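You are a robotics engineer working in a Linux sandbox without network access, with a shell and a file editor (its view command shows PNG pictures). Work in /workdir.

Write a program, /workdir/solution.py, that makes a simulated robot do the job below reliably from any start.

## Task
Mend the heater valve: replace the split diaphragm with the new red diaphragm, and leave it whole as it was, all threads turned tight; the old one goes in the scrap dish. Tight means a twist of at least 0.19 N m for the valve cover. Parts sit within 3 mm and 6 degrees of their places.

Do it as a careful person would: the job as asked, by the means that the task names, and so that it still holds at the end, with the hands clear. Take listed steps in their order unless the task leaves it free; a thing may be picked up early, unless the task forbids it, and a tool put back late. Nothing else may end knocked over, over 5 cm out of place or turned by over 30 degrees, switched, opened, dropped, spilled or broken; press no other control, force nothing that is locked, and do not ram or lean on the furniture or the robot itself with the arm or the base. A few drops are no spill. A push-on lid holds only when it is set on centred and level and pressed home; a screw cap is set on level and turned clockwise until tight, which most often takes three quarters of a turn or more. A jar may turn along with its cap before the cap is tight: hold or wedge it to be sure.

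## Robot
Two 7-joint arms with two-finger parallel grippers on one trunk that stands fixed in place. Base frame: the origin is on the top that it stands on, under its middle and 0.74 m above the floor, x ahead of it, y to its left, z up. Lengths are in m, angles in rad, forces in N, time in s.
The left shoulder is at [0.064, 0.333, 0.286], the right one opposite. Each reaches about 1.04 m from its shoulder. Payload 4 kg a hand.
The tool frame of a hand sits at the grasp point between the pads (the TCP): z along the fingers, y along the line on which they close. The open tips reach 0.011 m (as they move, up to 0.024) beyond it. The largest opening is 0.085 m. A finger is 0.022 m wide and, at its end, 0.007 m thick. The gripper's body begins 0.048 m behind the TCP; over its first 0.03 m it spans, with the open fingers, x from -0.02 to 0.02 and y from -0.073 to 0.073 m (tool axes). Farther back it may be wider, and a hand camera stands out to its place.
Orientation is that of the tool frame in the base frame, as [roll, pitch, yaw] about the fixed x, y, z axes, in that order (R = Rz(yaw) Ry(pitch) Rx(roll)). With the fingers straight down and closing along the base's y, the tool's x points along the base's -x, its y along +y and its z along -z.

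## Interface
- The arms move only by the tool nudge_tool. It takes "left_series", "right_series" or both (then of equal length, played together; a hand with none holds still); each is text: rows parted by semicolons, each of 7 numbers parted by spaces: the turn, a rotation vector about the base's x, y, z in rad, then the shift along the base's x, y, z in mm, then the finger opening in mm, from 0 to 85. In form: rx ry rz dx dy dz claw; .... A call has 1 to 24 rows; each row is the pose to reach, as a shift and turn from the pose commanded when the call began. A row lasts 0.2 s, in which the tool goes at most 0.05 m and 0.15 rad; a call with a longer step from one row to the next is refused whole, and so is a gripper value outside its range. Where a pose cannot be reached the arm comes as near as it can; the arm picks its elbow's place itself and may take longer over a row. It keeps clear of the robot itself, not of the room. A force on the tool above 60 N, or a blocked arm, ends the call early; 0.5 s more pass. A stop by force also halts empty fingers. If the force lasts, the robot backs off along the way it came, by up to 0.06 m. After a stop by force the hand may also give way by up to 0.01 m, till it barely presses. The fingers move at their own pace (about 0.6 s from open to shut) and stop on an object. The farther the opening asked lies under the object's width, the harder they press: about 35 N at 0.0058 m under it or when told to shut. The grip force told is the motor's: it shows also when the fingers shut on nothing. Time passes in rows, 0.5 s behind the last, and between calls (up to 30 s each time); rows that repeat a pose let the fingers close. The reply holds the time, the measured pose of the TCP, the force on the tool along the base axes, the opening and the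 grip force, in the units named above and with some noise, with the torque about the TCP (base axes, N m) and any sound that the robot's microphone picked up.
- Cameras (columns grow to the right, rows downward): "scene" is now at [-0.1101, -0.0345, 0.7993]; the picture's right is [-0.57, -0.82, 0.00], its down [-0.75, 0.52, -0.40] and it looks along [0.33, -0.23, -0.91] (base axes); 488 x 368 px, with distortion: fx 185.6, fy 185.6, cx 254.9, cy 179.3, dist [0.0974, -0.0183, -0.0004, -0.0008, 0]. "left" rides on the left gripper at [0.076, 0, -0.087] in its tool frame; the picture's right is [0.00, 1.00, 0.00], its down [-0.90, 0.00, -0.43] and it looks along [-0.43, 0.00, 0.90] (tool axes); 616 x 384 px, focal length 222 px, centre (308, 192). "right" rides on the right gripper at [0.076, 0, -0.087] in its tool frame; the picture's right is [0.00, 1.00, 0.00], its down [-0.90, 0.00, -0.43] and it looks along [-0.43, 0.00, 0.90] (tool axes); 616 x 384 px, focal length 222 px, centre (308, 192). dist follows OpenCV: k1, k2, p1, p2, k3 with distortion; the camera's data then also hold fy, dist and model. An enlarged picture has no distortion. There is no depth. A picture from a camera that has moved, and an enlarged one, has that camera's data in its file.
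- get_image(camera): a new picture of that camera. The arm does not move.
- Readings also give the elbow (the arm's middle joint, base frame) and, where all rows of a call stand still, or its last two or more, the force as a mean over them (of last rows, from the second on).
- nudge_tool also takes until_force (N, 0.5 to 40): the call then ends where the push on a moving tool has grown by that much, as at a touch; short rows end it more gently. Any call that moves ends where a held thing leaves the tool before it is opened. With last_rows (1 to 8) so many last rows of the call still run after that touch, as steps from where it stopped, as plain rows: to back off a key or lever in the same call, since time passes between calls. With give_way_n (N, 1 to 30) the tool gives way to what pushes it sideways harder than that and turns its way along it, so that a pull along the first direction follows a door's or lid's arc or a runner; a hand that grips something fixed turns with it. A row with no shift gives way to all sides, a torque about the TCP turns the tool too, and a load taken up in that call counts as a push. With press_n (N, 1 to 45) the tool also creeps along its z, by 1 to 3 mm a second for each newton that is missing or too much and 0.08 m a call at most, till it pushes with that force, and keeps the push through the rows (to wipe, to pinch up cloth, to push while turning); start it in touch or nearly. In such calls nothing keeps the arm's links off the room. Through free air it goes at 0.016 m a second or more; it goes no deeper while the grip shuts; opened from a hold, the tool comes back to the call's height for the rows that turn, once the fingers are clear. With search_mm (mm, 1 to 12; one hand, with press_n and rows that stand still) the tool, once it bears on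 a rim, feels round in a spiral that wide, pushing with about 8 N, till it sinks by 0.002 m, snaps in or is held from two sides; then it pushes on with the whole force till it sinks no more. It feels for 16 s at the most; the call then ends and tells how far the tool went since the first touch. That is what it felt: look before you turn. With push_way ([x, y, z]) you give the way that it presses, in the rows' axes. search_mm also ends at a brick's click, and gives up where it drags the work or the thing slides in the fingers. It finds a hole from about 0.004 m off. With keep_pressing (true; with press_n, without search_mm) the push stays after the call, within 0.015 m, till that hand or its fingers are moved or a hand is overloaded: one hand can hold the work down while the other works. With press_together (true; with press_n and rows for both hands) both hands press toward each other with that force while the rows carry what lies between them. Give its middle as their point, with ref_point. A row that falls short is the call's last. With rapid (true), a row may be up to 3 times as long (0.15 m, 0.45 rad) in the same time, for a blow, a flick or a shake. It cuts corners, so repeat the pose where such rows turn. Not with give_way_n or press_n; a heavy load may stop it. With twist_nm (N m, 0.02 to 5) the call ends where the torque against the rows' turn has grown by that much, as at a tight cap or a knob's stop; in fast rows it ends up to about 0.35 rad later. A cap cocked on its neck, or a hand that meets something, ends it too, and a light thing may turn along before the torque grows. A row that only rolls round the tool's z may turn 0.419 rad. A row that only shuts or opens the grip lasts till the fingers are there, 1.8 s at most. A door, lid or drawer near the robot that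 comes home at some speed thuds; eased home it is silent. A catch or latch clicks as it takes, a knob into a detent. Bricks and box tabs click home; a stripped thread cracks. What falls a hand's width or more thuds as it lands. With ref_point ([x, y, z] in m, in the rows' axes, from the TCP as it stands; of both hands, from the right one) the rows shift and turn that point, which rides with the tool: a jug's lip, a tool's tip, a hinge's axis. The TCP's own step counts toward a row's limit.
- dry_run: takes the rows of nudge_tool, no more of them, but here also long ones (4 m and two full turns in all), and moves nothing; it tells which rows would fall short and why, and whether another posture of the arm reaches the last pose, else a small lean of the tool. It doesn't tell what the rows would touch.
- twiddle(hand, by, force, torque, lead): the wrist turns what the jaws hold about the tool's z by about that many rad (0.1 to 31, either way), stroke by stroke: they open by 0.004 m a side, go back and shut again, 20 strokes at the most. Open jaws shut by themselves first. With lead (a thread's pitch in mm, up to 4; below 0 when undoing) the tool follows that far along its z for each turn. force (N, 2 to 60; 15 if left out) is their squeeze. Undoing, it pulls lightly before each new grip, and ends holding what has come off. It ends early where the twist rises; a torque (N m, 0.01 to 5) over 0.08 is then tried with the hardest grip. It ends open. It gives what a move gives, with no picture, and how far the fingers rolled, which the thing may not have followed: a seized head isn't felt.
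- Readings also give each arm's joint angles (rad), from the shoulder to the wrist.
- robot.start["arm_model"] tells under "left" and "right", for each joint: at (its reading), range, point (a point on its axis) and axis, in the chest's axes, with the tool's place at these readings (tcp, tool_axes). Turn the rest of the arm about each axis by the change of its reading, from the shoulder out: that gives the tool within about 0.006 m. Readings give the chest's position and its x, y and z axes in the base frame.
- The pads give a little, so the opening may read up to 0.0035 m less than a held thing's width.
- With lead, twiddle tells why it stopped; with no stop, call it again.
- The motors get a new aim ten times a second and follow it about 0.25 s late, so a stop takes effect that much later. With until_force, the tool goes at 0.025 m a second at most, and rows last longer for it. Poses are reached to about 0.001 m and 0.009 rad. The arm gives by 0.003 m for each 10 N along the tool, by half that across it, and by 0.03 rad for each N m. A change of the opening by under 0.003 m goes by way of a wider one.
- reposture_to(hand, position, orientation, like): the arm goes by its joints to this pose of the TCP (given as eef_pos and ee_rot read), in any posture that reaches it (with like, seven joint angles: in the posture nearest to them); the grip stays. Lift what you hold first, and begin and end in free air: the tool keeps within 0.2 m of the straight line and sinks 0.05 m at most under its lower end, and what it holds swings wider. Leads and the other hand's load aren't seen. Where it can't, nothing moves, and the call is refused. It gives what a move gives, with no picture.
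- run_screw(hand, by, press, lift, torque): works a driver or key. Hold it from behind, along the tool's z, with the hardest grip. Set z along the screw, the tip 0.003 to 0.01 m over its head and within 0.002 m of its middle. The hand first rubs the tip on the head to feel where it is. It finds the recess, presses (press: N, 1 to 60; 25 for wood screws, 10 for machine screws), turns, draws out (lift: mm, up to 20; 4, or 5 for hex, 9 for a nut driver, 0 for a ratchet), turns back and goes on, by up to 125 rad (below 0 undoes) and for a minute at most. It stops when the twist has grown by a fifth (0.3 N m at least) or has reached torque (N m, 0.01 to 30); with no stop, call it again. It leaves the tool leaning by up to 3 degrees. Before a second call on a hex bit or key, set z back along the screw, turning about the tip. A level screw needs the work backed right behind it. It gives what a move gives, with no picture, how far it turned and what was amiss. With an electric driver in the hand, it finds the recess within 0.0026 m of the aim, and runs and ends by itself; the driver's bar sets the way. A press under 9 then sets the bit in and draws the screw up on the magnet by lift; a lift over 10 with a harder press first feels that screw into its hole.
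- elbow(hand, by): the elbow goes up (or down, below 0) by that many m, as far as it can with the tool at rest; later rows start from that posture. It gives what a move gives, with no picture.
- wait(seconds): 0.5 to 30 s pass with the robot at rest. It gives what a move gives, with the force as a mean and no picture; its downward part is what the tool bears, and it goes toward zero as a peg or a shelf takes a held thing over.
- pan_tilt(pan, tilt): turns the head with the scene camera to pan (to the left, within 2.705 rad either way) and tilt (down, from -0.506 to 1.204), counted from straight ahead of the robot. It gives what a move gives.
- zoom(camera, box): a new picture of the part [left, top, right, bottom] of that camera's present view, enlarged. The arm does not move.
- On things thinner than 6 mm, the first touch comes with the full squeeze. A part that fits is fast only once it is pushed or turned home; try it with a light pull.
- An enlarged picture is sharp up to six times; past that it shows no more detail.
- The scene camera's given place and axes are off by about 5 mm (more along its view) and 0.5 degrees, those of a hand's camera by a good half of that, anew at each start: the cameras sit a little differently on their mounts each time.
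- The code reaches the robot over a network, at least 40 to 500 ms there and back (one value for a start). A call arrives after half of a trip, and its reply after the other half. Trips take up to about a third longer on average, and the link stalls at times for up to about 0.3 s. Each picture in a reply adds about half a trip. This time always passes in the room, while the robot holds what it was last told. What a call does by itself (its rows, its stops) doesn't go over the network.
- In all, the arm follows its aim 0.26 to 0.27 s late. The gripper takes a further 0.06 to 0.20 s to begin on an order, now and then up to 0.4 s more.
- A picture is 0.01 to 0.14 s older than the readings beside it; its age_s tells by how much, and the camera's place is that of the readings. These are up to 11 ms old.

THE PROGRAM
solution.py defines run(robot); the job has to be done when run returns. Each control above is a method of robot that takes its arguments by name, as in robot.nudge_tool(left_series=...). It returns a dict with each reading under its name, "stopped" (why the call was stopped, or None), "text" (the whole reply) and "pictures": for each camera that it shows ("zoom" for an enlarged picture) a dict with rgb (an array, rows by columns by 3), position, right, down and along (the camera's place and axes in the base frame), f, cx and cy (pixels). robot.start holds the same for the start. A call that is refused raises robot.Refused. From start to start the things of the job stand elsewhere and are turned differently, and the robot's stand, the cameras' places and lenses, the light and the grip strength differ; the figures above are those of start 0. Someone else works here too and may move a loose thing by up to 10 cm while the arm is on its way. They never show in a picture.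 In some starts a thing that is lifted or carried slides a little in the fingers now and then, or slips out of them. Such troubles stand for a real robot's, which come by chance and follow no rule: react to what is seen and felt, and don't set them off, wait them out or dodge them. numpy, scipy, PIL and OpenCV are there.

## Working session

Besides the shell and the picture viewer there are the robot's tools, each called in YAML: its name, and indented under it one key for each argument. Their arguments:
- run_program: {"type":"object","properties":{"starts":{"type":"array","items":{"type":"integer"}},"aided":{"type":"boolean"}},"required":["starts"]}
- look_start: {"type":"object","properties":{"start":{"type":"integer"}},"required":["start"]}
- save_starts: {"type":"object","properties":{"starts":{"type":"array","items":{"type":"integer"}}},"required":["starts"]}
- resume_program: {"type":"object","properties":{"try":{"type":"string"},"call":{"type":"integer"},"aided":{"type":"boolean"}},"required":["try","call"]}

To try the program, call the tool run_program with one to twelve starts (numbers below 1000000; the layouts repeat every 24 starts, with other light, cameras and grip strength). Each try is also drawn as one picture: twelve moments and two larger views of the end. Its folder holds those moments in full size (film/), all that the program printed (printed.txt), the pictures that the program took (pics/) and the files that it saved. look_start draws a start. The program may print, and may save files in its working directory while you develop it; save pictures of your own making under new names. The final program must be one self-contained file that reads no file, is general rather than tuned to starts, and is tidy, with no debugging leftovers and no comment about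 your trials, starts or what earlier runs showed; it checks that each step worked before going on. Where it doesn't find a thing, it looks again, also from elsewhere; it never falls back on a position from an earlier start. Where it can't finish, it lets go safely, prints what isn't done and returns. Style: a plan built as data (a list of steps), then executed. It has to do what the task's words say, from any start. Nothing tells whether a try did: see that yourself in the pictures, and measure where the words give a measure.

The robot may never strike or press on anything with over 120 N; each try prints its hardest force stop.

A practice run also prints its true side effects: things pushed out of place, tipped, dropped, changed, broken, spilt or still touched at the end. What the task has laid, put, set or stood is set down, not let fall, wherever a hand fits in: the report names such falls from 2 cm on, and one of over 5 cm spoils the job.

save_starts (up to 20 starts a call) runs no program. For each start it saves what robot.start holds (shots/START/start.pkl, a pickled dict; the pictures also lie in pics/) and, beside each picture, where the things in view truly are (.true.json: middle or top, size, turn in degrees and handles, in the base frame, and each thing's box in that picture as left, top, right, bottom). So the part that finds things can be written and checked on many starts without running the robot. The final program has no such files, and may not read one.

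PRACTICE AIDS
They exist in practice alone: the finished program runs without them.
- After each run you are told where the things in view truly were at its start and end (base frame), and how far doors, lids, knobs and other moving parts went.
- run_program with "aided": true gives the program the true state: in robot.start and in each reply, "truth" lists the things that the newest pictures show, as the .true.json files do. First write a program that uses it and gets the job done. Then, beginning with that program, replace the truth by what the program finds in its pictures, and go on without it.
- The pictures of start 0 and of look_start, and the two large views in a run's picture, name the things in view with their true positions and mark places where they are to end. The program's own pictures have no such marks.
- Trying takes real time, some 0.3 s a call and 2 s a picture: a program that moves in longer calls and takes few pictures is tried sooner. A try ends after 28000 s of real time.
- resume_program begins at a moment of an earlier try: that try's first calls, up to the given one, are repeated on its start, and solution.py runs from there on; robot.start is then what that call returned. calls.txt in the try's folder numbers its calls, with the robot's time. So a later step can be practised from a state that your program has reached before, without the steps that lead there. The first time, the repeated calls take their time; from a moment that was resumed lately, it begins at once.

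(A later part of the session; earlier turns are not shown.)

```bash
cd /workdir; sed -n 1,480p src/50_job.py
```

```text
# ---------------------------------------------------------------- the work

YAWS = np.linspace(0, TURN, 48, endpoint=False)
SPINS = (np.zeros((len(YAWS), 3)), turn_by(YAWS[:, None] * UP))
LEANS = (0.0, 0.17, -0.17, 0.35, -0.35, 0.52)
# How far from the axis of the arm's own foot a part must lie to be taken up: at all, and with ease.
LEAST_REACH, EASY_REACH = 0.085, 0.098
FLAT = TURN / 8
TILTED, FALLEN = 0.05, 0.7
# The cover is tight from 0.19 N m on; the aim leaves room for the noise of the readings.
TIGHT_AIM = 0.28
# The valve stands loose.  Pressed to the table, it does not turn along with its cover.
LIGHT_PRESS, FIRM_PRESS = ({"press_n": force, "push_way": [0, 0, -1]} for force in (6, 16))
LIGHT_PULL = {"press_n": 5, "push_way": [0, 0, 1]}
# A stroke ends at either end of the thread, with too little twist to take the valve round.
GENTLY = {"pace": 0.07, "twist_nm": 0.12}
SHIFT_PER_NEWTON = 0.0001


def grip_width(part):
    return 2 * part.posts[-1][0]


def clear_opening(part):
    return grip_width(part) + 0.022


def hover_height(part):
    """How far the hand rises from its grip to be well clear of the part."""
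    return height_of(part) - part.bite + 0.03


def rest_height(part):
    """The height at which the part's foot comes to rest when it is set into the valve."""
    return part.seat + (THREAD_LENGTH if part is COVER else 0)


def hold_on(part, lean):
    """The hand's pose in the part's frame when it grips the part with this lean."""
    axes, low_side = hand_axes(0.0, lean), np.copysign(0.011, lean)
    corner = np.array([low_side * (1 - abs(lean) / 0.8), 0, part.bite])
    return corner - axes @ [low_side, 0, tip_reach(grip_width(part))], axes


def around(pose, hold):
    """The hand's poses with this hold on a part at this pose, one for each yaw."""
    return compose(pose, compose(SPINS, hold))


def level_at(point):
    return np.array(point, float), np.eye(3)


def apart(a, b):
    """The distance between points as seen from above."""
    return length((a - b)[..., :2])


def hull(part, pose, margin):
    """Points round the part, for a picture to take in."""
    (_, radius, near, far, _), (top_radius, _, top) = part.edges[0], part.posts[-1]
    rings = [(radius + margin, np.nanmin([near, far])), (radius + margin, far), (top_radius, top + margin)]
    return pose[0] + np.vstack([r * ROUND[::8] + z * UP for r, z in rings]) @ pose[1].T


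class Repair:
    """What is known of the things on the table, and the steps of the job."""

    def __init__(self, robot):
        self.room = Room()
        self.arms = [Arm(robot, hand, self.room) for hand in ("left", "right")]
        self.arm = None
        self.poses = {}
        self.last_seen = {}
        self.fitted = [OLD, PIN, COVER]
        self.tries = 0
        self.bad_yaws = []
        self.surface = np.full(GRID.shape[:2], np.nan)

    # -- keeping track

    @property
    def valve(self):
        """What the valve looks like now."""
        looks = ((COVER, SHUT), (OLD, WORN), (NEW, MENDED))
        return next((look for part, look in looks if part in self.fitted), EMPTY)

    @property
    def centre(self):
        return self.poses["valve"][0] * [1, 1, 0]

    @property
    def valve_top(self):
        return max([RIM_HEIGHT] + [part.seat + height_of(part) for part in self.fitted])

    def seat_of(self, part):
        return level_at(self.centre + part.seat * UP)

    def note(self, thing, pose, sure=True):
        """Takes note of where a thing is, or seems to be, and renews the obstacles."""
        self.poses[thing.name] = pose
        if sure:
            self.last_seen[thing.name] = pose[0]
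        things = self.room.things
        things["valve"] = [(*self.centre[:2], PLATE_RADIUS, 0, PLATE_HEIGHT),
                           (*self.centre[:2], 0.04, 0, self.valve_top)]
        for part in (COVER, PIN, OLD, NEW, DISH):
            things.pop(part.name, None)
            if part in self.fitted:
                self.poses[part.name], self.last_seen[part.name] = self.seat_of(part), self.centre
            elif part.name in self.poses and part is not self.arm.held:
                x, y, z = self.poses[part.name][0]
                things[part.name] = [(x, y, part.posts[0][0], 0, z + height_of(part))]

    def count_in(self, part):
        """Takes note that the part now sits in the valve, and so tells where that is."""
        if part not in self.fitted:
            self.fitted.append(part)
            place = self.poses[part.name][0] * [1, 1, 0]
            self.note(self.valve, level_at(place + (rest_height(part) - part.seat) * UP))

    def beside(self, part):
        """The names of the part and of what it lies in, which the fingers may come close to."""
        place = self.poses[part.name][0]
        return [part.name] + [name for name in ("valve", DISH.name) if apart(self.poses[name][0], place) < 0.06]

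    def look(self):
        view = self.arm.look()
        self.chart(view)
        return view

    def chart(self, view):
        """Renews the map of the bare, level places."""
        bare = np.full(self.surface.shape, np.nan)
        for shade, height in SURFACES.items():
            values, seen = view.shade_at(shade, GRID + height * UP)
            bare[values > 0.5] = height
        self.surface = np.where(seen > 0, bare, self.surface)

    # -- finding things

    def haunt(self, thing):
        """Where a thing is to be expected: a middle, and a reach round it."""
        return (self.last_seen[thing.name], 0.14) if thing.name in self.last_seen else (self.centre, 0.33)

    def may_lie_at(self, thing, place):
        """Whether the place is in the valve, or clear of all that could be taken for the thing."""
        if place[2] > 0.02:
            return apart(place, self.centre) < 0.03
        if thing in (NEW, COVER) and self.arm.bearing(place)[0] < FOOT_RADIUS + 0.01:
            return True
        return self.room.distance(place, set(self.room.things) - set(LOOKALIKES.get(thing.name, ()))) > 0.008

    def candidates(self, thing, views, least):
        """The places where these views seem to show a thing, the likeliest first."""
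        if thing is DISH:
            found = spot_dish(views)
        else:
            found = spot_part(views, thing, [0.0] if thing.seat is None else [0.004, thing.seat], least)
        if self.poses:
            middle, reach = self.haunt(thing)
            found = [(score - 2 * max(apart(place, middle) - reach, 0), place) for score, place in found]
        found = sorted(found, key=lambda peak: -peak[0])
        return [place for score, place in found if score > least and self.may_lie_at(thing, place)]

    def spot(self, thing, views):
        """The likeliest pose of a thing in these views; None if they don't show it."""
        return next(map(level_at, self.candidates(thing, views, 0.4)), None)

    def lookout(self, places, weights):
        """An easy, new pose high over the table whose camera sees most of the places, and which it sees."""
        arm = self.arm
        _, bearing = arm.bearing(weights @ places / weights.sum())
        radius, swing, height, roll = (grid.ravel() for grid in np.meshgrid(
            (0.24, 0.31, 0.38), (-0.6, -0.3, 0, 0.3, 0.6), (0.26, 0.35), (-2.2, -1.5, -0.7, 0, 0.7, 1.5, 2.2)))
        points, axes = arm.over(radius, bearing + swing, height), hand_axes(bearing + swing + roll, 0.0)
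        seen = arm.sight(points, axes, places) & (length(places - points[:, None]) < 0.52)
        change = np.abs(roll - arm.roll)
        cost = arm.strain(points, axes) - seen @ weights / weights.sum() + 0.03 * np.abs(swing)
        best = np.argmin(cost + 0.01 * change + 0.2 * (change < 0.5))
        return (points[best], axes[best]), seen[best]

    def search(self, thing):
        """Looks for a thing from here and then from other places, till it is seen."""
        middle, reach = self.haunt(thing)
        places = GRID[::8, ::8].reshape(-1, 3)
        places = places[(apart(places, middle) < reach) & (self.room.distance(places, self.room.things) > 0.03)]
        weights = np.ones(len(places))
        for _ in range(7):
            pose = self.spot(thing, [self.look()])
            if pose is not None:
                return self.note(thing, pose, sure=thing is DISH)
            goal, seen = self.lookout(places, weights)
            self.arm.travel(goal)
            weights[seen] *= 0.15
        raise Trouble(f"the {thing.name} is not to be seen")

    def find_valve(self):
        """Draws both hands back and looks round, and if need be again from farther forward, for the valve.
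        Takes note of the leaflet; gives the valve's pose and the views."""
        self.room.things.clear()
        views = [arm.first_view for arm in self.arms]
        for arm in self.arms:
            arm.rise_to(PARK_HEIGHT)
        for forward in (0.0, 0.8):
            for arm in self.arms:
                for roll in np.copysign(1.5, arm.roll) * np.array([1, 0, -1]):
                    arm.travel(arm.parked(roll, forward))
                    views.append(arm.look())
                if forward:
                    arm.travel(arm.parked(roll))
            self.room.leaflet = find_leaflet(views)
            for view in views:
                view.screens.update(self.room.screens())
                self.chart(view)
            valve = self.spot(SHUT, views)
            if valve is not None:
                return valve, views
        raise Trouble("the valve is not to be seen")

    def viewpoint(self, goal, targets, rise):
        """A pose near the goal and at least by rise over it, from which the targets are in plain view."""
        arm = self.arm
        up, side, across = (grid.ravel() for grid in np.meshgrid(
            (0, 0.02, 0.05, 0.09, 0.14), (-0.11, -0.08, -0.06, -0.04, -0.02, 0, 0.025, 0.05),
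            (-0.09, -0.05, 0, 0.05, 0.09)))
        yaw = yaw_and_lean(goal[1])[0]
        offsets = np.outer(up + rise, UP) + np.outer(side, heading(yaw)) + np.outer(across, heading(yaw + TURN / 4))
        points, axes = goal[0] + offsets, np.broadcast_to(goal[1], (len(offsets), 3, 3))
        cost = arm.strain(points, axes) - 2 * arm.sight(points, axes, targets).mean(1) + 3 * length(offsets)
        return points[np.argmin(cost)], goal[1]

    def measure(self, part, slack):
        """Fits a part in a close picture of where it should be; gives its pose, or None, and the picture."""
        expected = self.poses[part.name]
        view = self.arm.zoom(hull(part, expected, 0.015))
        pose, quality = fit(part, [view], expected, slack)
        if quality < 0.7:
            guess = self.spot(part, [view])
            if guess is not None:
                pose, quality = max((pose, quality), fit(part, [view], guess, slack), key=lambda result: result[1])
        if quality <= 0.45 or tilt_of(pose[1][:, 2]) > FALLEN:
            return None, view
        if part is SHUT:
            return (pose[0], turn_by(flats_of(view, pose[0] + height_of(SHUT) * UP) * UP)), view
        if tilt_of(pose[1][:, 2]) > TILTED:
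            pose = self.second_view(part, pose, view)
        return pose if tilt_of(pose[1][:, 2]) > TILTED else level_at(pose[0]), view

    def approach(self, part, plan, slack, rise):
        """Goes to look at a part from near the pose that plan gives for working on it, till the part
        is found where it was expected; gives that pose."""
        for _ in range(5):
            expected = self.poses[part.name]
            self.arm.travel(self.viewpoint(plan(), hull(part, expected, 0.004), rise))
            pose, _ = self.measure(part, slack)
            if pose is None:
                self.search(part)
                continue
            self.note(part, pose)
            if length(pose[0] - expected[0]) < 0.012:
                return plan()
        raise Trouble(f"the {part.name} could not be measured")

    def second_view(self, part, pose, view):
        """Settles the tilt of a part with a picture from another side."""
        points, axes = around(level_at(pose[0] + 0.1 * UP), hold_on(part, 0.0))
        change = np.abs(wrap(YAWS - yaw_and_lean(self.arm.aim[1])[0]))
        best = np.argmin(self.arm.strain(points, axes) + np.abs(change - 1.6))
        self.arm.travel(self.viewpoint((points[best], axes[best]), hull(part, pose, 0.004), 0))
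        views = [view, self.arm.zoom(hull(part, pose, 0.015))]
        fits = [fit(part, views, start, TUMBLING) for start in (pose, level_at(pose[0]))]
        better, quality = max(fits, key=lambda result: result[1])
        return better if quality > 0.45 else pose

    def view_dish(self, part, hold, rise):
        """Goes to look at the whole dish, till it is found where it was expected; gives its place."""
        rings = np.vstack([radius * ROUND[::6] for radius in (0.04, 0.085)])
        for _ in range(4):
            expected = self.poses[DISH.name][0]
            self.arm.travel(self.viewpoint(self.at_dish(part, hold)[0], expected + rings, rise))
            self.search(DISH)
            if apart(self.poses[DISH.name][0], expected) < 0.025:
                return self.poses[DISH.name][0]
        raise Trouble("the dish could not be measured")

    def lies_in_dish(self, part):
        """Looks whether the part lies in the dish, if it may."""
        if self.arm.held or apart(self.poses[part.name][0], self.poses[DISH.name][0]) > DISH_SIDE:
            return False
        dish = self.view_dish(part, hold_on(part, 0.0), 0.08)
        pose, _ = self.measure(part, TUMBLING)
        return pose is not None and apart(pose[0], dish) < 0.025

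    def circle(self, place, distance):
        """Takes the camera to three sides of a place in turn, looking down at it aslant from this distance."""
        arm = self.arm
        roll, lean = (grid.ravel() for grid in np.meshgrid(np.linspace(-2.5, 2.5, 21), np.linspace(-0.2, 0.5, 8)))
        axes = hand_axes(arm.bearing(place)[1] + roll, lean)
        points = place - axes @ (arm.camera[0] + distance * np.array([-0.3, 0, 0.95]))
        cost = 2 * arm.strain(points, axes, opening=WIDE_OPEN) - 0.5 * lean
        chosen = [np.argmin(cost + 0.1 * np.abs(np.abs(roll) - 2))]
        for _ in range(2):
            cost = cost + np.maximum(1 - np.abs(wrap(roll - roll[chosen[-1]])) / 2, 0) ** 2
            chosen.append(np.argmin(cost))
        for index in sorted(chosen, key=lambda k: -roll[k] * np.copysign(1, arm.roll)):
            if arm.way_to((points[index], axes[index]), WIDE_OPEN) is not None:
                arm.travel((points[index], axes[index]), WIDE_OPEN)
            yield

    def close_ups(self, place, reach):
        return [self.arm.zoom(place + reach * np.vstack([np.eye(3), -np.eye(3)])) for _ in self.circle(place, 0.21)]

    def seek_solid(self, part, views):
        """Looks from near where the views show the part's silhouette best."""
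        fits = [fit_solid(part, views, place) for place in self.candidates(part, views, 0.12)[:5]]
        for pose, score in sorted(fits, key=lambda result: -result[1])[:2]:
            if score > 0.3:
                middle = pose[0] + height_of(part) / 3 * pose[1][:, 2]
                pose, score = fit_solid(part, self.close_ups(middle, 0.06), middle - height_of(part) / 3 * UP)
            if score > (0.7 if part is not NEW and apart(pose[0], self.centre) < PLATE_RADIUS else 0.45):
                return pose
        return None

    def seek_pin(self, views, middle):
        """Looks from near where the views show the pin's edges best, and where it is hard to see from afar."""
        spots, places = [self.poses[name][0] for name in LOOKALIKES[PIN.name]], GRID[apart(GRID, middle) < 0.22]
        for rank in (0, 2):
            places = places[apart(places[:, None], np.array(spots)).min(1) > PLATE_RADIUS]
            spots.insert(rank, find_pin(views, places)[0][0] * [1, 1, 0])
        finds = [(None, 0.25)]
        for spot in spots:
            views = self.close_ups(spot + 0.02 * UP, PLATE_RADIUS)
            pose, score = find_pin(views, GRID[apart(GRID, spot) <= PLATE_RADIUS])
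            # The dish and what lies in it have edges much like the pin's.
            finds.append((pose, score - 0.12 * (spot is spots[-1])))
            if score > 0.35:
                break
        return max(finds, key=lambda find: find[1])[0]

    def survey(self, part):
        """Looks from three sides for a part that may have fallen; gives its pose, or None."""
        middle = self.haunt(part)[0] * [1, 1, 0]
        views = [self.look() for _ in self.circle(middle, 0.32)]
        return self.seek_pin(views, middle) if part is PIN else self.seek_solid(part, views)

    # -- choosing how to hold

    def costs(self, pose, hold, skip, opening):
        """The hand's poses round a part, and how hard each is to take and to rise from.
        Sides from which the present step has gone wrong count as harder."""
        points, axes = around(pose, hold)
        strain = self.arm.strain(np.stack([points, points + 0.04 * UP, points + 0.08 * UP]), axes, skip, opening)
        offsets = wrap(yaw_and_lean(axes)[0][:, None] - self.bad_yaws)
        return points, axes, strain.max(0) + 0.1 * np.exp(-4 * offsets ** 2).sum(1)

    def easiest(self, part, pose, hold, skip):
        """The best of the hand's poses with this hold on the part, and its cost."""
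        points, axes, cost = self.costs(pose, hold, skip, clear_opening(part))
        roll = self.arm.roll_at(points, axes)
        cost = cost + 0.02 * np.abs(roll - self.arm.roll) + 0.015 * np.abs(roll)
        best = np.argmin(cost)
        return (points[best], axes[best]), cost[best]

    def stroke(self, hold, way):
        """The best stroke with this hold on two flats of the cover: the hand's first pose, its cost, and the angle."""
        cover = raised(self.poses["valve"], COVER.seat)
        points, axes, strain = self.costs(cover, hold, ["valve"], clear_opening(COVER))
        roll, steps = self.arm.roll_at(points, axes), round(FLAT / YAWS[1])
        choices = []
        for flats in (1, 2):
            worst = np.max([np.roll(strain + 0.01 * np.abs(roll), -way * k) for k in range(flats * steps + 1)], 0)
            best = steps * np.argmin(worst[::steps])
            choices.append(((points[best], axes[best]), worst[best] + 0.6 / flats, way * flats * FLAT))
        return min(choices, key=lambda choice: choice[1])

    def at_valve(self, part, hold):
        """The best pose of the hand that holds the part in its seat, and its cost."""
        return self.easiest(part, self.seat_of(part), hold, ["valve", part.name])

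    def at_dish(self, part, hold):
        return self.easiest(part, self.poses[DISH.name], hold, [DISH.name, part.name])

    def choose_grip(self, part, onward):
        """The hand's pose on the part, with a lean that also suits the place that it goes on to."""
        choices = []
        for lean in LEANS:
            hold = hold_on(part, lean)
            pose, cost = self.easiest(part, self.poses[part.name], hold, self.beside(part))
            choices.append((cost + 0.4 * abs(lean) + (onward(part, hold)[1] if onward else 0), pose))
        return min(choices, key=lambda choice: choice[0])[1]

    # -- taking

    def grip(self, part, width):
        self.arm.fingers(SHUT_TIGHT)
        if abs(self.arm.width - width) > 0.003:
            raise Trouble(f"the fingers did not get the {part.name}")

    def close_on(self, part, goal):
        """Sinks round the part with open fingers, sees that it is still there, and grips it.
        Gives the hand's pose for the grip as the part lies now."""
        arm, mark = self.arm, self.valve if part in self.fitted else part
        arm.travel(raised(goal, hover_height(part)), clear_opening(part))
        if arm.move(goal, step=0.005, until_force=8):
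            raise Trouble(f"the fingers met something on the way to the {part.name}")
        # Seen from this low, the shut valve mirrors the room; there the grip alone has to tell.
        if mark is not SHUT:
            expected = self.poses[mark.name]
            pose, quality = fit(mark, [arm.zoom(hull(mark, expected, 0.012))], expected, SLIDING)
            if quality < 0.4:
                raise Trouble(f"the {part.name} is not between the fingers")
            self.note(mark, pose)
            goal = goal[0] + pose[0] - expected[0], goal[1]
        arm.move(goal)
        self.grip(part, grip_width(part))
        return goal

    def take_up(self, part, in_hand):
        """Lifts the gripped part clear, gently at first."""
        arm, start, in_valve = self.arm, self.arm.aim, "valve" in self.beside(part)
        if arm.move(raised(start, 0.012), step=0.002, until_force=9) or arm.force[2] < -5:
            arm.move(start, step=0.003)
            if part is COVER and in_valve:
                self.count_in(COVER)
            raise Trouble(f"the {part.name} does not come away")
        arm.held, arm.in_hand, arm.held_width = part, in_hand, arm.width
        self.tries = 0
        if part in self.fitted:
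            self.fitted.remove(part)
        self.note(self.valve, level_at(self.centre))
        self.lift_clear(in_valve)

    def lift_clear(self, of_valve):
        arm = self.arm
        height = self.valve_top + arm.sag + 0.006 if of_valve else arm.carry_height
        arm.move(raised(arm.aim, max(height - arm.foot[2], 0)), step=0.012)

    def outward(self, point, radius):
        """The least shift that takes a point, if it lies below the valve's rim, this far from the valve's axis."""
        offset = (point - self.centre) * [1, 1, 0]
        return unit(offset) * max(radius - length(offset), 0) * (point[2] < RIM_HEIGHT - 0.008)

    def righting(self, part, pose, post, place):
        """The best way to grip a fallen part across one of its posts, and to swing it upright over the place:
        its cost, the hand's pose for the grip, the hold at the end, and the width.  On edge, the part would roll."""
        arm, (radius, bottom, top), axis = self.arm, post, pose[1][:, 2]
        tilt, height = tilt_of(axis), (bottom + top) / 2
        opening, pad = min(2 * radius + 0.02, WIDE_OPEN), (tip_reach(2 * radius) - 0.008) * UP
        middle = pose[0] + height * axis
        middle += self.outward(middle, 0.048).clip(-0.008, 0.008)
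        leans, choices = np.arange(-1.25, 0.8, 0.1), []
        releases = [(max(height, 0.8 * radius) * UP - hand @ pad, hand) for hand in hand_axes(0.0, leans)]
        onward = np.array([self.costs(place, hold, [part.name], opening)[2].min() for hold in releases])
        for way, yaw in product((1, -1), [np.arctan2(axis[1], axis[0])] if 0.35 < tilt < np.pi - 0.15 else YAWS):
            hands = hand_axes(yaw + (way < 0) * np.pi, leans)
            points = middle - hands @ pad
            strain = arm.strain(np.stack([points, points + 0.04 * UP, points + 0.08 * UP]), hands, [part.name], opening)
            behind_rim = (bottom > 0) & (hands[:, :, 2] @ axis > 0.15)
            left = tilt + way * (leans - leans[:, None])
            cost = np.where(behind_rim, np.inf, strain.max(0))[:, None] + onward
            cost += np.abs(left - min(tilt, 0.2)) + 2 * (np.abs(left - 1.65) < 0.35)
            first, last = np.unravel_index(np.argmin(cost), cost.shape)
            choices.append((cost[first, last], (points[first], hands[first]), releases[last], 2 * radius))
        return min(choices, key=lambda choice: choice[0])

    def stand_up(self, part, pose):
        """Grips a fallen part, draws it from under the valve, swings it as near upright as the hand can, and sets it
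        down.  The pin can be taken by its rim or its stem; after a try in vain, the other gets its turn."""
        arm, place = self.arm, level_at(self.free_place(part, hold_on(part, 0.0)))
        posts = part.posts[::2] if part is PIN else part.posts[:1]
        ways = sorted((self.righting(part, pose, post, place) for post in posts), key=lambda way: way[0])
        _, goal, release, width = ways[-1 if self.tries == 4 else 0]
        arm.travel(raised(goal, 0.07), min(width + 0.02, WIDE_OPEN))
        if arm.move(goal, step=0.004, until_force=5):
            if not arm.is_at(goal, 0.008):
                raise Trouble(f"the fingers met something on the way to the fallen {part.name}")
            arm.move(raised(arm.aim, 0.002))
        self.grip(part, width)
```

```bash
cd /workdir; sed -n 480,948p src/50_job.py
```

```text
        self.grip(part, width)
        away = self.outward(pose[0], 0.04 + part.posts[0][0])
        arm.move((arm.aim[0] + away + 0.002 * UP, arm.aim[1]), step=0.002, until_force=5)
        self.take_up(part, invert(release))
        arm.rise_to(0.09, step=0.012)
        self.put_down_by_touch()

    def find_again(self, part):
        """Looks whether the part has fallen over, or the pin on to the valve's plate, and stands it on a free place."""
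        for _ in range(5):
            pose = self.survey(part)
            if pose is None:
                return
            self.note(part, level_at(pose[0]))
            on_plate = part is PIN and self.outward(pose[0], PLATE_RADIUS + 0.02).any()
            if tilt_of(pose[1][:, 2]) < FALLEN and not on_plate:
                return
            self.stand_up(part, pose)
        raise Trouble(f"the {part.name} does not stay upright")

    def drawing(self, part):
        """The best way to pinch a part's rim where it stands out from the arm's foot, and to slide it into reach:
        the hand's pose for the grip, with the fingertips on the table, the width there, and the shift."""
        arm, place, size = self.arm, self.poses[part.name][0], part.posts[0][0]
        radius, bearing = arm.bearing(place)
        side, lean, off_centre = (grid.ravel() for grid in np.meshgrid(
            np.linspace(-0.75, 0.75, 21), np.linspace(0.5, 0.75, 6), np.linspace(0.05, 0.6, 6)))
        axes, widths = hand_axes(bearing + side, lean), 2 * size * np.sqrt(1 - off_centre ** 2)
        tips = place + (size * off_centre)[:, None] * heading(bearing + side) - 0.011 * axes[..., 0]
        points = tips - tip_reach(widths)[:, None] * axes[..., 2]
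        corners = tips - 0.011 * axes[..., 0] + np.multiply.outer((-0.5, 0.5), widths[:, None] * axes[..., 1])
        cramped = 400 * np.maximum(FOOT_RADIUS - 0.003 - arm.bearing(corners)[0].min(0), 0)
        choices = []
        for share, swing in product((1, 0.7, 0.4), np.linspace(-0.6, 0.6, 9)):
            shift = share * (arm.over(EASY_REACH + 0.017, bearing + swing, place[2]) - place)
            ground = self.surface[(apart(GRID, place + shift) < size + 0.015) & (apart(GRID, place) > size + 0.01)]
            strain = arm.strain(points + np.outer((0, 0.5, 1), shift)[:, None], axes, [part.name], WIDE_OPEN).max(0)
            cost = np.where(strain < 1.35, strain + cramped + 4 * off_centre ** 2 + 0.2 * np.abs(side), np.inf)
            best = np.argmin(cost)
            if cost[best] < 4 and np.mean(np.abs(ground - place[2]) < 0.005) > 0.8:
                onward = self.easiest(part, level_at(place + shift), hold_on(part, LEANS[-1]), [part.name])[1]
                choices.append((cost[best] + 0.3 * onward - share, (points[best], axes[best]), widths[best], shift))
        if not choices:
            raise Trouble(f"there is no room to draw the {part.name} into reach")
        return min(choices, key=lambda choice: choice[0])[1:]

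    def draw_out(self, part):
        """Slides a part away from the arm's foot.  The fingertips first feel for the table."""
        self.look()
        arm, (goal, width, shift) = self.arm, self.drawing(part)
        opening = min(2 * part.posts[0][0] + 0.01, WIDE_OPEN)
        growth = (tip_reach(width) - tip_reach(opening)) * -goal[1][2, 2]
        away = (height_of(part) + 0.012) * UP + 0.015 * heading(arm.bearing(goal[0])[1])
        arm.travel((goal[0] + away, goal[1]), opening)
        try:
            if arm.move(raised(goal, 0.004), step=0.003, until_force=3) \
                    or not arm.move(raised(goal, -0.012), step=0.001, until_force=3) \
                    or not arm.is_at(raised(goal, -growth), 0.004):
                raise Trouble(f"the fingers did not get round the {part.name}")
            arm.move(raised(goal, arm.pose[0][2] - goal[0][2] + growth + 0.001))
            arm.fingers(width - 0.005)
            arm.move((arm.aim[0] + shift, arm.aim[1]), step=0.004, until_force=6)
            self.note(part, level_at(self.poses[part.name][0] + (arm.pose[0] - goal[0]) * [1, 1, 0]))
            self.tries = 0
            arm.fingers(opening)
        finally:
            arm.move((arm.pose[0] + away, arm.aim[1]), step=0.01)

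    def pick_up(self, part, onward=None):
        """Takes the part from wherever it is, with a grip that suits the place that it goes on to.
        Every other try begins with a look at whether the part has fallen over."""
        if self.arm.held:
            return
        if part is COVER and part in self.fitted:
            return self.unscrew_cover()
        self.arm.unwind()
        self.tries += 1
        if self.tries > 1 and part in self.fitted:
            self.fitted.remove(part)
        if self.tries % 2 == 0:
            self.find_again(part)
        mark, slack = (self.valve, SLIDING) if part in self.fitted else (part, TUMBLING)
        goal = self.approach(mark, lambda: self.choose_grip(part, onward), slack, hover_height(part))
        if self.arm.bearing(self.poses[part.name][0])[0] < (EASY_REACH if self.tries % 2 else LEAST_REACH):
            self.draw_out(part)
            raise Trouble(f"the {part.name} lay too near the arm's foot")
        self.take_up(part, compose(invert(self.close_on(part, goal)), self.poses[part.name]))

    def check_hold(self):
        """Sees how the part lies in the fingers.  If that can't be made out, the part is put down."""
        arm, part = self.arm, self.arm.held
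        pose = compose(arm.pose, arm.in_hand)
        view = arm.zoom(np.vstack([hull(part, pose, 0.015), hull(part, raised(pose, -arm.sag), 0.008)]))
        best, quality = None, 0.45
        for swing, sunk in product((0.0, 0.25, -0.25), np.append(np.arange(0, arm.sag, 0.006), -0.006)):
            within = compose((np.zeros(3), turn_by([0, swing, 0])), compose(invert(arm.pose), raised(pose, -sunk)))
            found = fit(part, [view], arm.pose, SLIPPING, within)
            if found[1] > quality:
                best, quality = found
            if quality > 0.7:
                break
        if best is None:
            self.put_down_by_touch()
            raise Trouble(f"the {part.name} sat askew in the fingers")
        arm.in_hand = compose(invert(arm.pose), best)

    # -- putting

    def upright_over(self, point):
        """The hand's pose, near its present one, that holds the part upright with its foot at the point."""
        axes = tipped_to((self.arm.aim[1] @ self.arm.in_hand[1])[:, 2]).T @ self.arm.aim[1]
        return point - axes @ self.arm.in_hand[0], axes

    def lower(self, depth, step, force=3):
        """Sinks till the held part touches, but no deeper than this; gives the height of its foot at the touch."""
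        arm = self.arm
        if not arm.move(raised(arm.aim, depth - arm.foot[2]), step=step, until_force=force):
            raise Trouble(f"there is nothing under the {arm.held.name}")
        return arm.foot[2]

    def let_go(self):
        arm, part = self.arm, self.arm.held
        pose, arm.held = level_at(arm.foot), None
        self.note(part, pose)
        arm.fingers(arm.width + 0.022)
        arm.move(raised(arm.aim, hover_height(part)), step=0.01)

    def over_floor(self, part, floor, hold, skip):
        """The hand's pose in which it carries the part in, with this hold, over a place; and its cost."""
        goal, cost = self.easiest(part, level_at(floor), hold, skip)
        return raised(goal, (self.arm.carry_height if self.arm.held else 0.04) + (0.012 if skip else -floor[2])), cost

    def carry_to(self, floor, skip):
        self.arm.travel(self.over_floor(self.arm.held, floor, invert(self.arm.in_hand), skip)[0])

    def set_down(self, floor, skip):
        """Sets the held part down with its foot at this point."""
        arm, part = self.arm, self.arm.held
        self.carry_to(floor, skip)
        self.check_hold()
        if arm.move(raised(self.upright_over(floor), 0.008), step=0.004, until_force=4) \
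                or self.lower(floor[2] - 0.012, 0.001) > floor[2] + 0.004:
            raise Trouble(f"the {part.name} met something before the place where it was to stand")
        self.let_go()

    def put_down_by_touch(self):
        part = self.arm.held
        place = self.free_place(part, invert(self.arm.in_hand))
        self.carry_to(place, ())
        self.lower(-0.045, 0.002)
        self.let_go()
        self.note(part, level_at(place))

    def free_place(self, part, hold):
        """A bare, level place near the valve, clear of all things, that the hand can get at with this hold."""
        self.look()
        bare = sum(ndimage.distance_transform_edt(self.surface == height) for height in SURFACES.values()) * CELL
        places = (GRID + np.nan_to_num(self.surface)[..., None] * UP)[::5, ::5]
        spare, gap = (room - part.posts[0][0] for room in (bare[::5, ::5], self.room.distance(places)))
        costs = length(places - self.centre) + 4 * np.maximum(0.03 - spare, 0) + 3 * np.maximum(0.06 - gap, 0)
        roomy = (spare > 0.012) & (gap > 0.03)
        choices = []
        for near, place in sorted(zip(costs[roomy], places[roomy]), key=lambda choice: choice[0])[:120]:
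            goal, cost = self.over_floor(part, place, hold, ())
            choices.append((near + cost, place, goal))
        while choices:
            _, place, goal = min(choices, key=lambda choice: choice[0])
            if self.arm.way_to(goal, self.arm.width) is not None:
                return place
            choices = [choice for choice in choices if apart(choice[1], place) > 0.08]
        raise Trouble(f"no free place for the {part.name} is seen")

    def insert(self, part):
        """Lowers the held part into its place in the valve, feeling round if it catches."""
        arm = self.arm
        home = rest_height(part)
        rise = self.valve_top + arm.sag + 0.006 - part.seat
        goal = self.approach(self.valve, lambda: self.at_valve(part, invert(arm.in_hand))[0], SLIDING, rise)
        if PIN in self.fitted:
            self.check_seat(PIN, SLIDING)
        arm.travel(raised(goal, rise))
        self.check_hold()
        goal = self.upright_over(self.centre + (self.valve_top + 0.004) * UP)
        if arm.move(goal, step=0.004, until_force=4):
            raise Trouble(f"the {part.name} met the valve too early")
        arm.settle(goal[0])
        step = 0.002 if part is COVER else 0.001
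        if all(self.lower(home - 0.008, step, force) > home + part.guide for force in (3, 5)):
            arm.rest(search_mm=3, **LIGHT_PRESS)
        if not -0.003 < arm.foot[2] - home < part.guide + 0.001:
            raise Trouble(f"the {part.name} does not go in")

    def check_seat(self, part, slack):
        """Sees that the part sits in the valve as it should."""
        pose, _ = self.measure(part, slack)
        if pose is None or apart(pose[0], self.centre) > 0.015 or abs(pose[0][2] - rest_height(part)) > 0.007 \
                or tilt_of(pose[1][:, 2]) > 0.085:
            raise Trouble(f"the {part.name} does not sit right")
        self.note(part, pose)

    # -- turning the cover

    def screwed(self, pose, angle):
        """The hand's pose on the cover when that is turned by this angle."""
        spin = turn_by(angle * UP)
        return self.centre + spin @ (pose[0] - self.centre) + angle / TURN * THREAD_PITCH * UP, spin @ pose[1]

    def turn(self, start, angle, pace, **options):
        """Turns the gripped cover from this pose of the hand; tells if it was stopped."""
        angles = np.linspace(0, angle, int(np.ceil(abs(angle) / pace)) + 1)
        return self.arm.play([self.screwed(start, share) for share in angles], **options)

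    def follows_pull(self):
        """Pulls lightly at the gripped cover; tells whether it rises."""
        arm, height = self.arm, self.arm.pose[0][2]
        if arm.play([arm.aim] * 8, **LIGHT_PULL):
            raise Trouble("the hand was stopped while it pulled at the cover")
        return arm.pose[0][2] > height + 0.0015 and arm.force[2] > -4

    def regrip(self, start, angle):
        """Lets go of the cover after a stroke, turns the hand back and grips again; gives the hand's pose.
        A stroke round a wrong centre ends with a push from the side, by which the centre is corrected."""
        arm, (place, axes) = self.arm, self.poses["valve"]
        shift = SHIFT_PER_NEWTON * (arm.force - arm.force @ turn_by(angle * UP))
        self.note(SHUT, (place + shift, axes))
        start = raised((start[0] + shift, start[1]), angle / TURN * THREAD_PITCH)
        arm.fingers(clear_opening(COVER))
        angles = np.linspace(angle, 0, int(np.ceil(abs(angle) / ROW_TURN)) + 1)
        if arm.play([self.screwed(start, share) for share in angles]):
            raise Trouble("the hand met something as it turned back")
        self.grip(COVER, grip_width(COVER))
        return start

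    def grip_cover(self, way):
        """Grips the cover on the valve for strokes this way round; gives the hand's pose and their angle."""
        def plan():
            strokes = [(self.stroke(hold_on(COVER, lean), way), lean) for lean in LEANS]
            return min(strokes, key=lambda choice: choice[0][1] + 0.4 * abs(choice[1]))[0]

        self.arm.unwind()
        self.approach(SHUT, lambda: plan()[0], FREE, hover_height(COVER))
        goal, _, angle = plan()
        return self.close_on(COVER, goal), angle

    def tighten(self):
        """Turns the gripped cover on in small steps, by its flats, till it is tight."""
        arm, twists = self.arm, [0.0, 0.0]
        if arm.width > grip_width(COVER) + 0.0012:
            self.regrip(self.screwed(arm.pose, FLAT / 2), -FLAT / 2)
        start = arm.pose
        for angle in -0.025 * np.arange(1, 17):
            arm.play([self.screwed(start, angle)] * 4, **FIRM_PRESS)
            twists.append(arm.twist_about(self.centre))
            if np.mean(twists[-3:]) > TIGHT_AIM:
                break
        else:
            raise Trouble("the cover does not get tight")
        arm.fingers(clear_opening(COVER))
        arm.move(raised(arm.aim, hover_height(COVER)), step=0.01)

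    # -- the steps

    def look_over_table(self):
        """Finds the valve, chooses the hand that works, and finds the new diaphragm and the dish."""
        valve, views = self.find_valve()
        self.arm, idle = sorted(self.arms, key=lambda arm: arm.bearing(valve[0])[0])
        self.note(SHUT, valve)
        for thing in (NEW, DISH):
            pose = self.spot(thing, views)
            if pose is not None:
                self.note(thing, pose)
        self.make_way(idle)
        for thing in (NEW, DISH):
            if thing.name not in self.poses:
                self.search(thing)
                self.make_way(idle)

    def make_way(self, idle):
        """Swings the idle hand outward no farther than the work needs."""
        bearings = idle.bearing(idle.aim[0])[1] + np.sign(idle.shoulder[1]) * np.linspace(0, 1, 11)
        points = idle.over(PARK_RADIUS, bearings, PARK_HEIGHT)
        places = np.array([pose[0] for pose in self.poses.values()])
        best = np.argmax(np.minimum(apart(points[:, None], places).min(1), 0.21))
        self.room.things.pop("idle hand", None)
        if best:
            idle.travel((points[best], turn_by((bearings[best] - bearings[0]) * UP) @ idle.aim[1]))
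        camera = compose(idle.pose, idle.camera)[0]
        self.room.things["idle hand"] = [(*idle.pose[0][:2], 0.08, PARK_HEIGHT - 0.015, 0.8),
                                         (*camera[:2], 0.035, camera[2] - 0.03, camera[2] + 0.1)]

    def check_camera(self):
        """Finds how the hand's camera sits, and its colour cast, from pictures of the valve from several sides."""
        arm, views = self.arm, []
        side = np.copysign(1, arm.roll)
        for roll, rise in ((1.6, 0.2), (1.6, 0.055), (0.0, 0.055), (-1.6, 0.055), (-0.8, 0.16)):
            yaw = arm.bearing(self.centre)[1] + side * roll
            grips = [compose((self.seat_of(COVER)[0], turn_by((yaw + more) * UP)), hold_on(COVER, lean))
                     for more in (0, -0.3, 0.3) for lean in (0.0, 0.2, 0.4)]
            grip = min(grips, key=lambda pose: arm.strain(*raised(pose, rise)))
            arm.travel(self.viewpoint(grip, hull(SHUT, self.poses["valve"], 0.01), rise))
            pose, view = self.measure(SHUT, FREE)
            if pose is None:
                self.search(SHUT)
                raise Trouble("the valve was not where it had been seen")
            self.note(SHUT, level_at(pose[0] * [1, 1, 0]))
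            views.append(view)
        mount, pose, error = calibrate(views, self.poses["valve"])
        if error > 0.0004:
            raise Trouble("the pictures of the valve do not agree")
        arm.mount[:] = mount
        arm.gains *= white_balance(views, STEEL_HUE)
        self.note(SHUT, pose)

    def unscrew_cover(self):
        """Loosens the cover with the valve pressed to the table, and turns it till it lifts off."""
        start, angle = self.grip_cover(1)
        in_hand = compose(invert(start), raised(self.poses["valve"], COVER.seat))
        if self.poses["valve"][0][2] < THREAD_LENGTH / 2:
            self.arm.rest(**FIRM_PRESS)
            if self.turn(start, FLAT, 0.04, **FIRM_PRESS):
                raise Trouble("the hand was stopped while it loosened the cover")
            start = self.regrip(start, FLAT)
        for _ in range(round(4 * TURN / angle)):
            stopped = self.turn(start, angle, **GENTLY)
            near_top = compose(self.screwed(start, angle), in_hand)[0][2] > rest_height(COVER) - 0.0005
            if (stopped or near_top) and self.follows_pull():
                return self.take_up(COVER, in_hand)
            if stopped:
                break
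            start = self.regrip(start, angle)
        raise Trouble("the cover does not come off")

    def put_aside(self, part):
        self.pick_up(part)
        self.set_down(self.free_place(part, invert(self.arm.in_hand)), ())
        if self.measure(part, TUMBLING)[0] is None:
            raise Trouble(f"the {part.name} is not seen where it was set down")

    def scrap(self, part):
        arm = self.arm
        if self.lies_in_dish(part):
            return
        self.pick_up(part, self.at_dish)
        dish = self.view_dish(part, invert(arm.in_hand), arm.carry_height + 0.016)
        self.set_down(dish + DISH_FLOOR * UP, [DISH.name])
        if not self.lies_in_dish(part):
            raise Trouble(f"the {part.name} is not in the dish")

    def fit_in(self, part):
        if part in self.fitted:
            return
        self.pick_up(part, self.at_valve)
        self.insert(part)
        self.let_go()
        # The rim hides too much of the diaphragm to judge its tilt, which shows in that of the pin.
        self.check_seat(part, SLIDING if part is NEW else TUMBLING)
        self.count_in(part)

    def take_out(self, part):
        """Puts the part aside if it is in the hand or in the valve."""
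        if self.arm.held is part or (not self.arm.held and "valve" in self.beside(part)):
            self.put_aside(part)

    def screw_on_cover(self):
        arm = self.arm
        self.fit_in(COVER)
        start, angle = self.grip_cover(-1)
        for stroke in range(round(-4 * TURN / angle)):
            if stroke:
                start = self.regrip(start, angle)
            if self.turn(start, angle, **GENTLY, **LIGHT_PRESS):
                break
        self.tighten()
        self.approach(SHUT, lambda: raised(arm.aim, -hover_height(COVER)), FREE, hover_height(COVER))
        if self.poses["valve"][0][2] > 0.0015:
            self.unscrew_cover()
            raise Trouble("the cover got tight before it was down")

    def withdraw(self):
        self.arm.travel(raised(self.arm.aim, max(0.25 - self.arm.aim[0][2], 0)))

    # -- after trouble

    def recover(self):
        """Forgets what has slipped out, and gets the hand clear of the work."""
        arm = self.arm
        if arm is None:
            return
        self.bad_yaws.append(yaw_and_lean(arm.aim[1])[0])
        if arm.lost:
            self.note(arm.lost, level_at(arm.foot * [1, 1, 0]))
            arm.lost = None
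        if arm.held:
            self.lift_clear(apart(arm.foot, self.centre) < PLATE_RADIUS + 0.04)
        else:
            arm.fingers(max(arm.width, clear_opening(COVER)))
            arm.rise_to(0.17, step=0.01)
            arm.unwind()

    def give_up(self):
        """Sets down what the hand still holds, on a free place or else right here, and takes the hand clear."""
        arm = self.arm
        if arm is None:
            return
        if arm.held:
            with suppress(Trouble):
                self.put_down_by_touch()
        if arm.held:
            self.lower(-0.045, 0.002)
            self.let_go()
        arm.rise_to(0.25)


OPENING = [
    ("look over the table", Repair.look_over_table),
    ("check the hand's camera", Repair.check_camera),
    ("unscrew the cover", Repair.pick_up, COVER),
    ("put the cover aside", Repair.put_aside, COVER),
    ("put the push pin aside", Repair.put_aside, PIN),
    ("lay the split diaphragm in the scrap dish", Repair.scrap, OLD),
]
FITTING = [
    ("fit the red diaphragm", Repair.fit_in, NEW),
    ("fit the push pin", Repair.fit_in, PIN),
    ("set the cover on", Repair.fit_in, COVER),
    ("screw the cover tight", Repair.screw_on_cover),
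]
ENDING = [
    ("see that the split diaphragm is still in the dish", Repair.scrap, OLD),
    ("take the hand clear", Repair.withdraw),
]
PLAN = OPENING + FITTING + ENDING
# If the fitting can't be got right, a part underneath may be out of place: all come out and go in anew.
FRESH_START = [
    ("get clear", Repair.recover),
    ("take the cover off again", Repair.take_out, COVER),
    ("take the push pin out again", Repair.take_out, PIN),
    ("take the red diaphragm out again", Repair.take_out, NEW),
] + FITTING + ENDING
ATTEMPTS, FRESH_STARTS = 8, 2


def carry_out(robot, repair, title, step, *arguments):
    """Tries a step, and after trouble again; tells whether it was done."""
    repair.bad_yaws.clear()
    for attempt in range(ATTEMPTS):
        try:
            if attempt:
                repair.recover()
            step(repair, *arguments)
            return True
        except (Trouble, ValueError, robot.Refused) as trouble:
            print(f"{title}: {trouble}")
    return False


def run(robot):
    repair, steps, fresh_starts = Repair(robot), PLAN, FRESH_STARTS
    while steps:
        if carry_out(robot, repair, *steps[0]):
            steps = steps[1:]
        elif steps[0] in FITTING and fresh_starts:
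            steps, fresh_starts = FRESH_START, fresh_starts - 1
        else:
            carry_out(robot, repair, "get clear", Repair.recover)
            carry_out(robot, repair, "let go safely", Repair.give_up)
            print("Not done: " + "; ".join(title for title, *_ in steps))
            return
    print("The valve is mended.")
```

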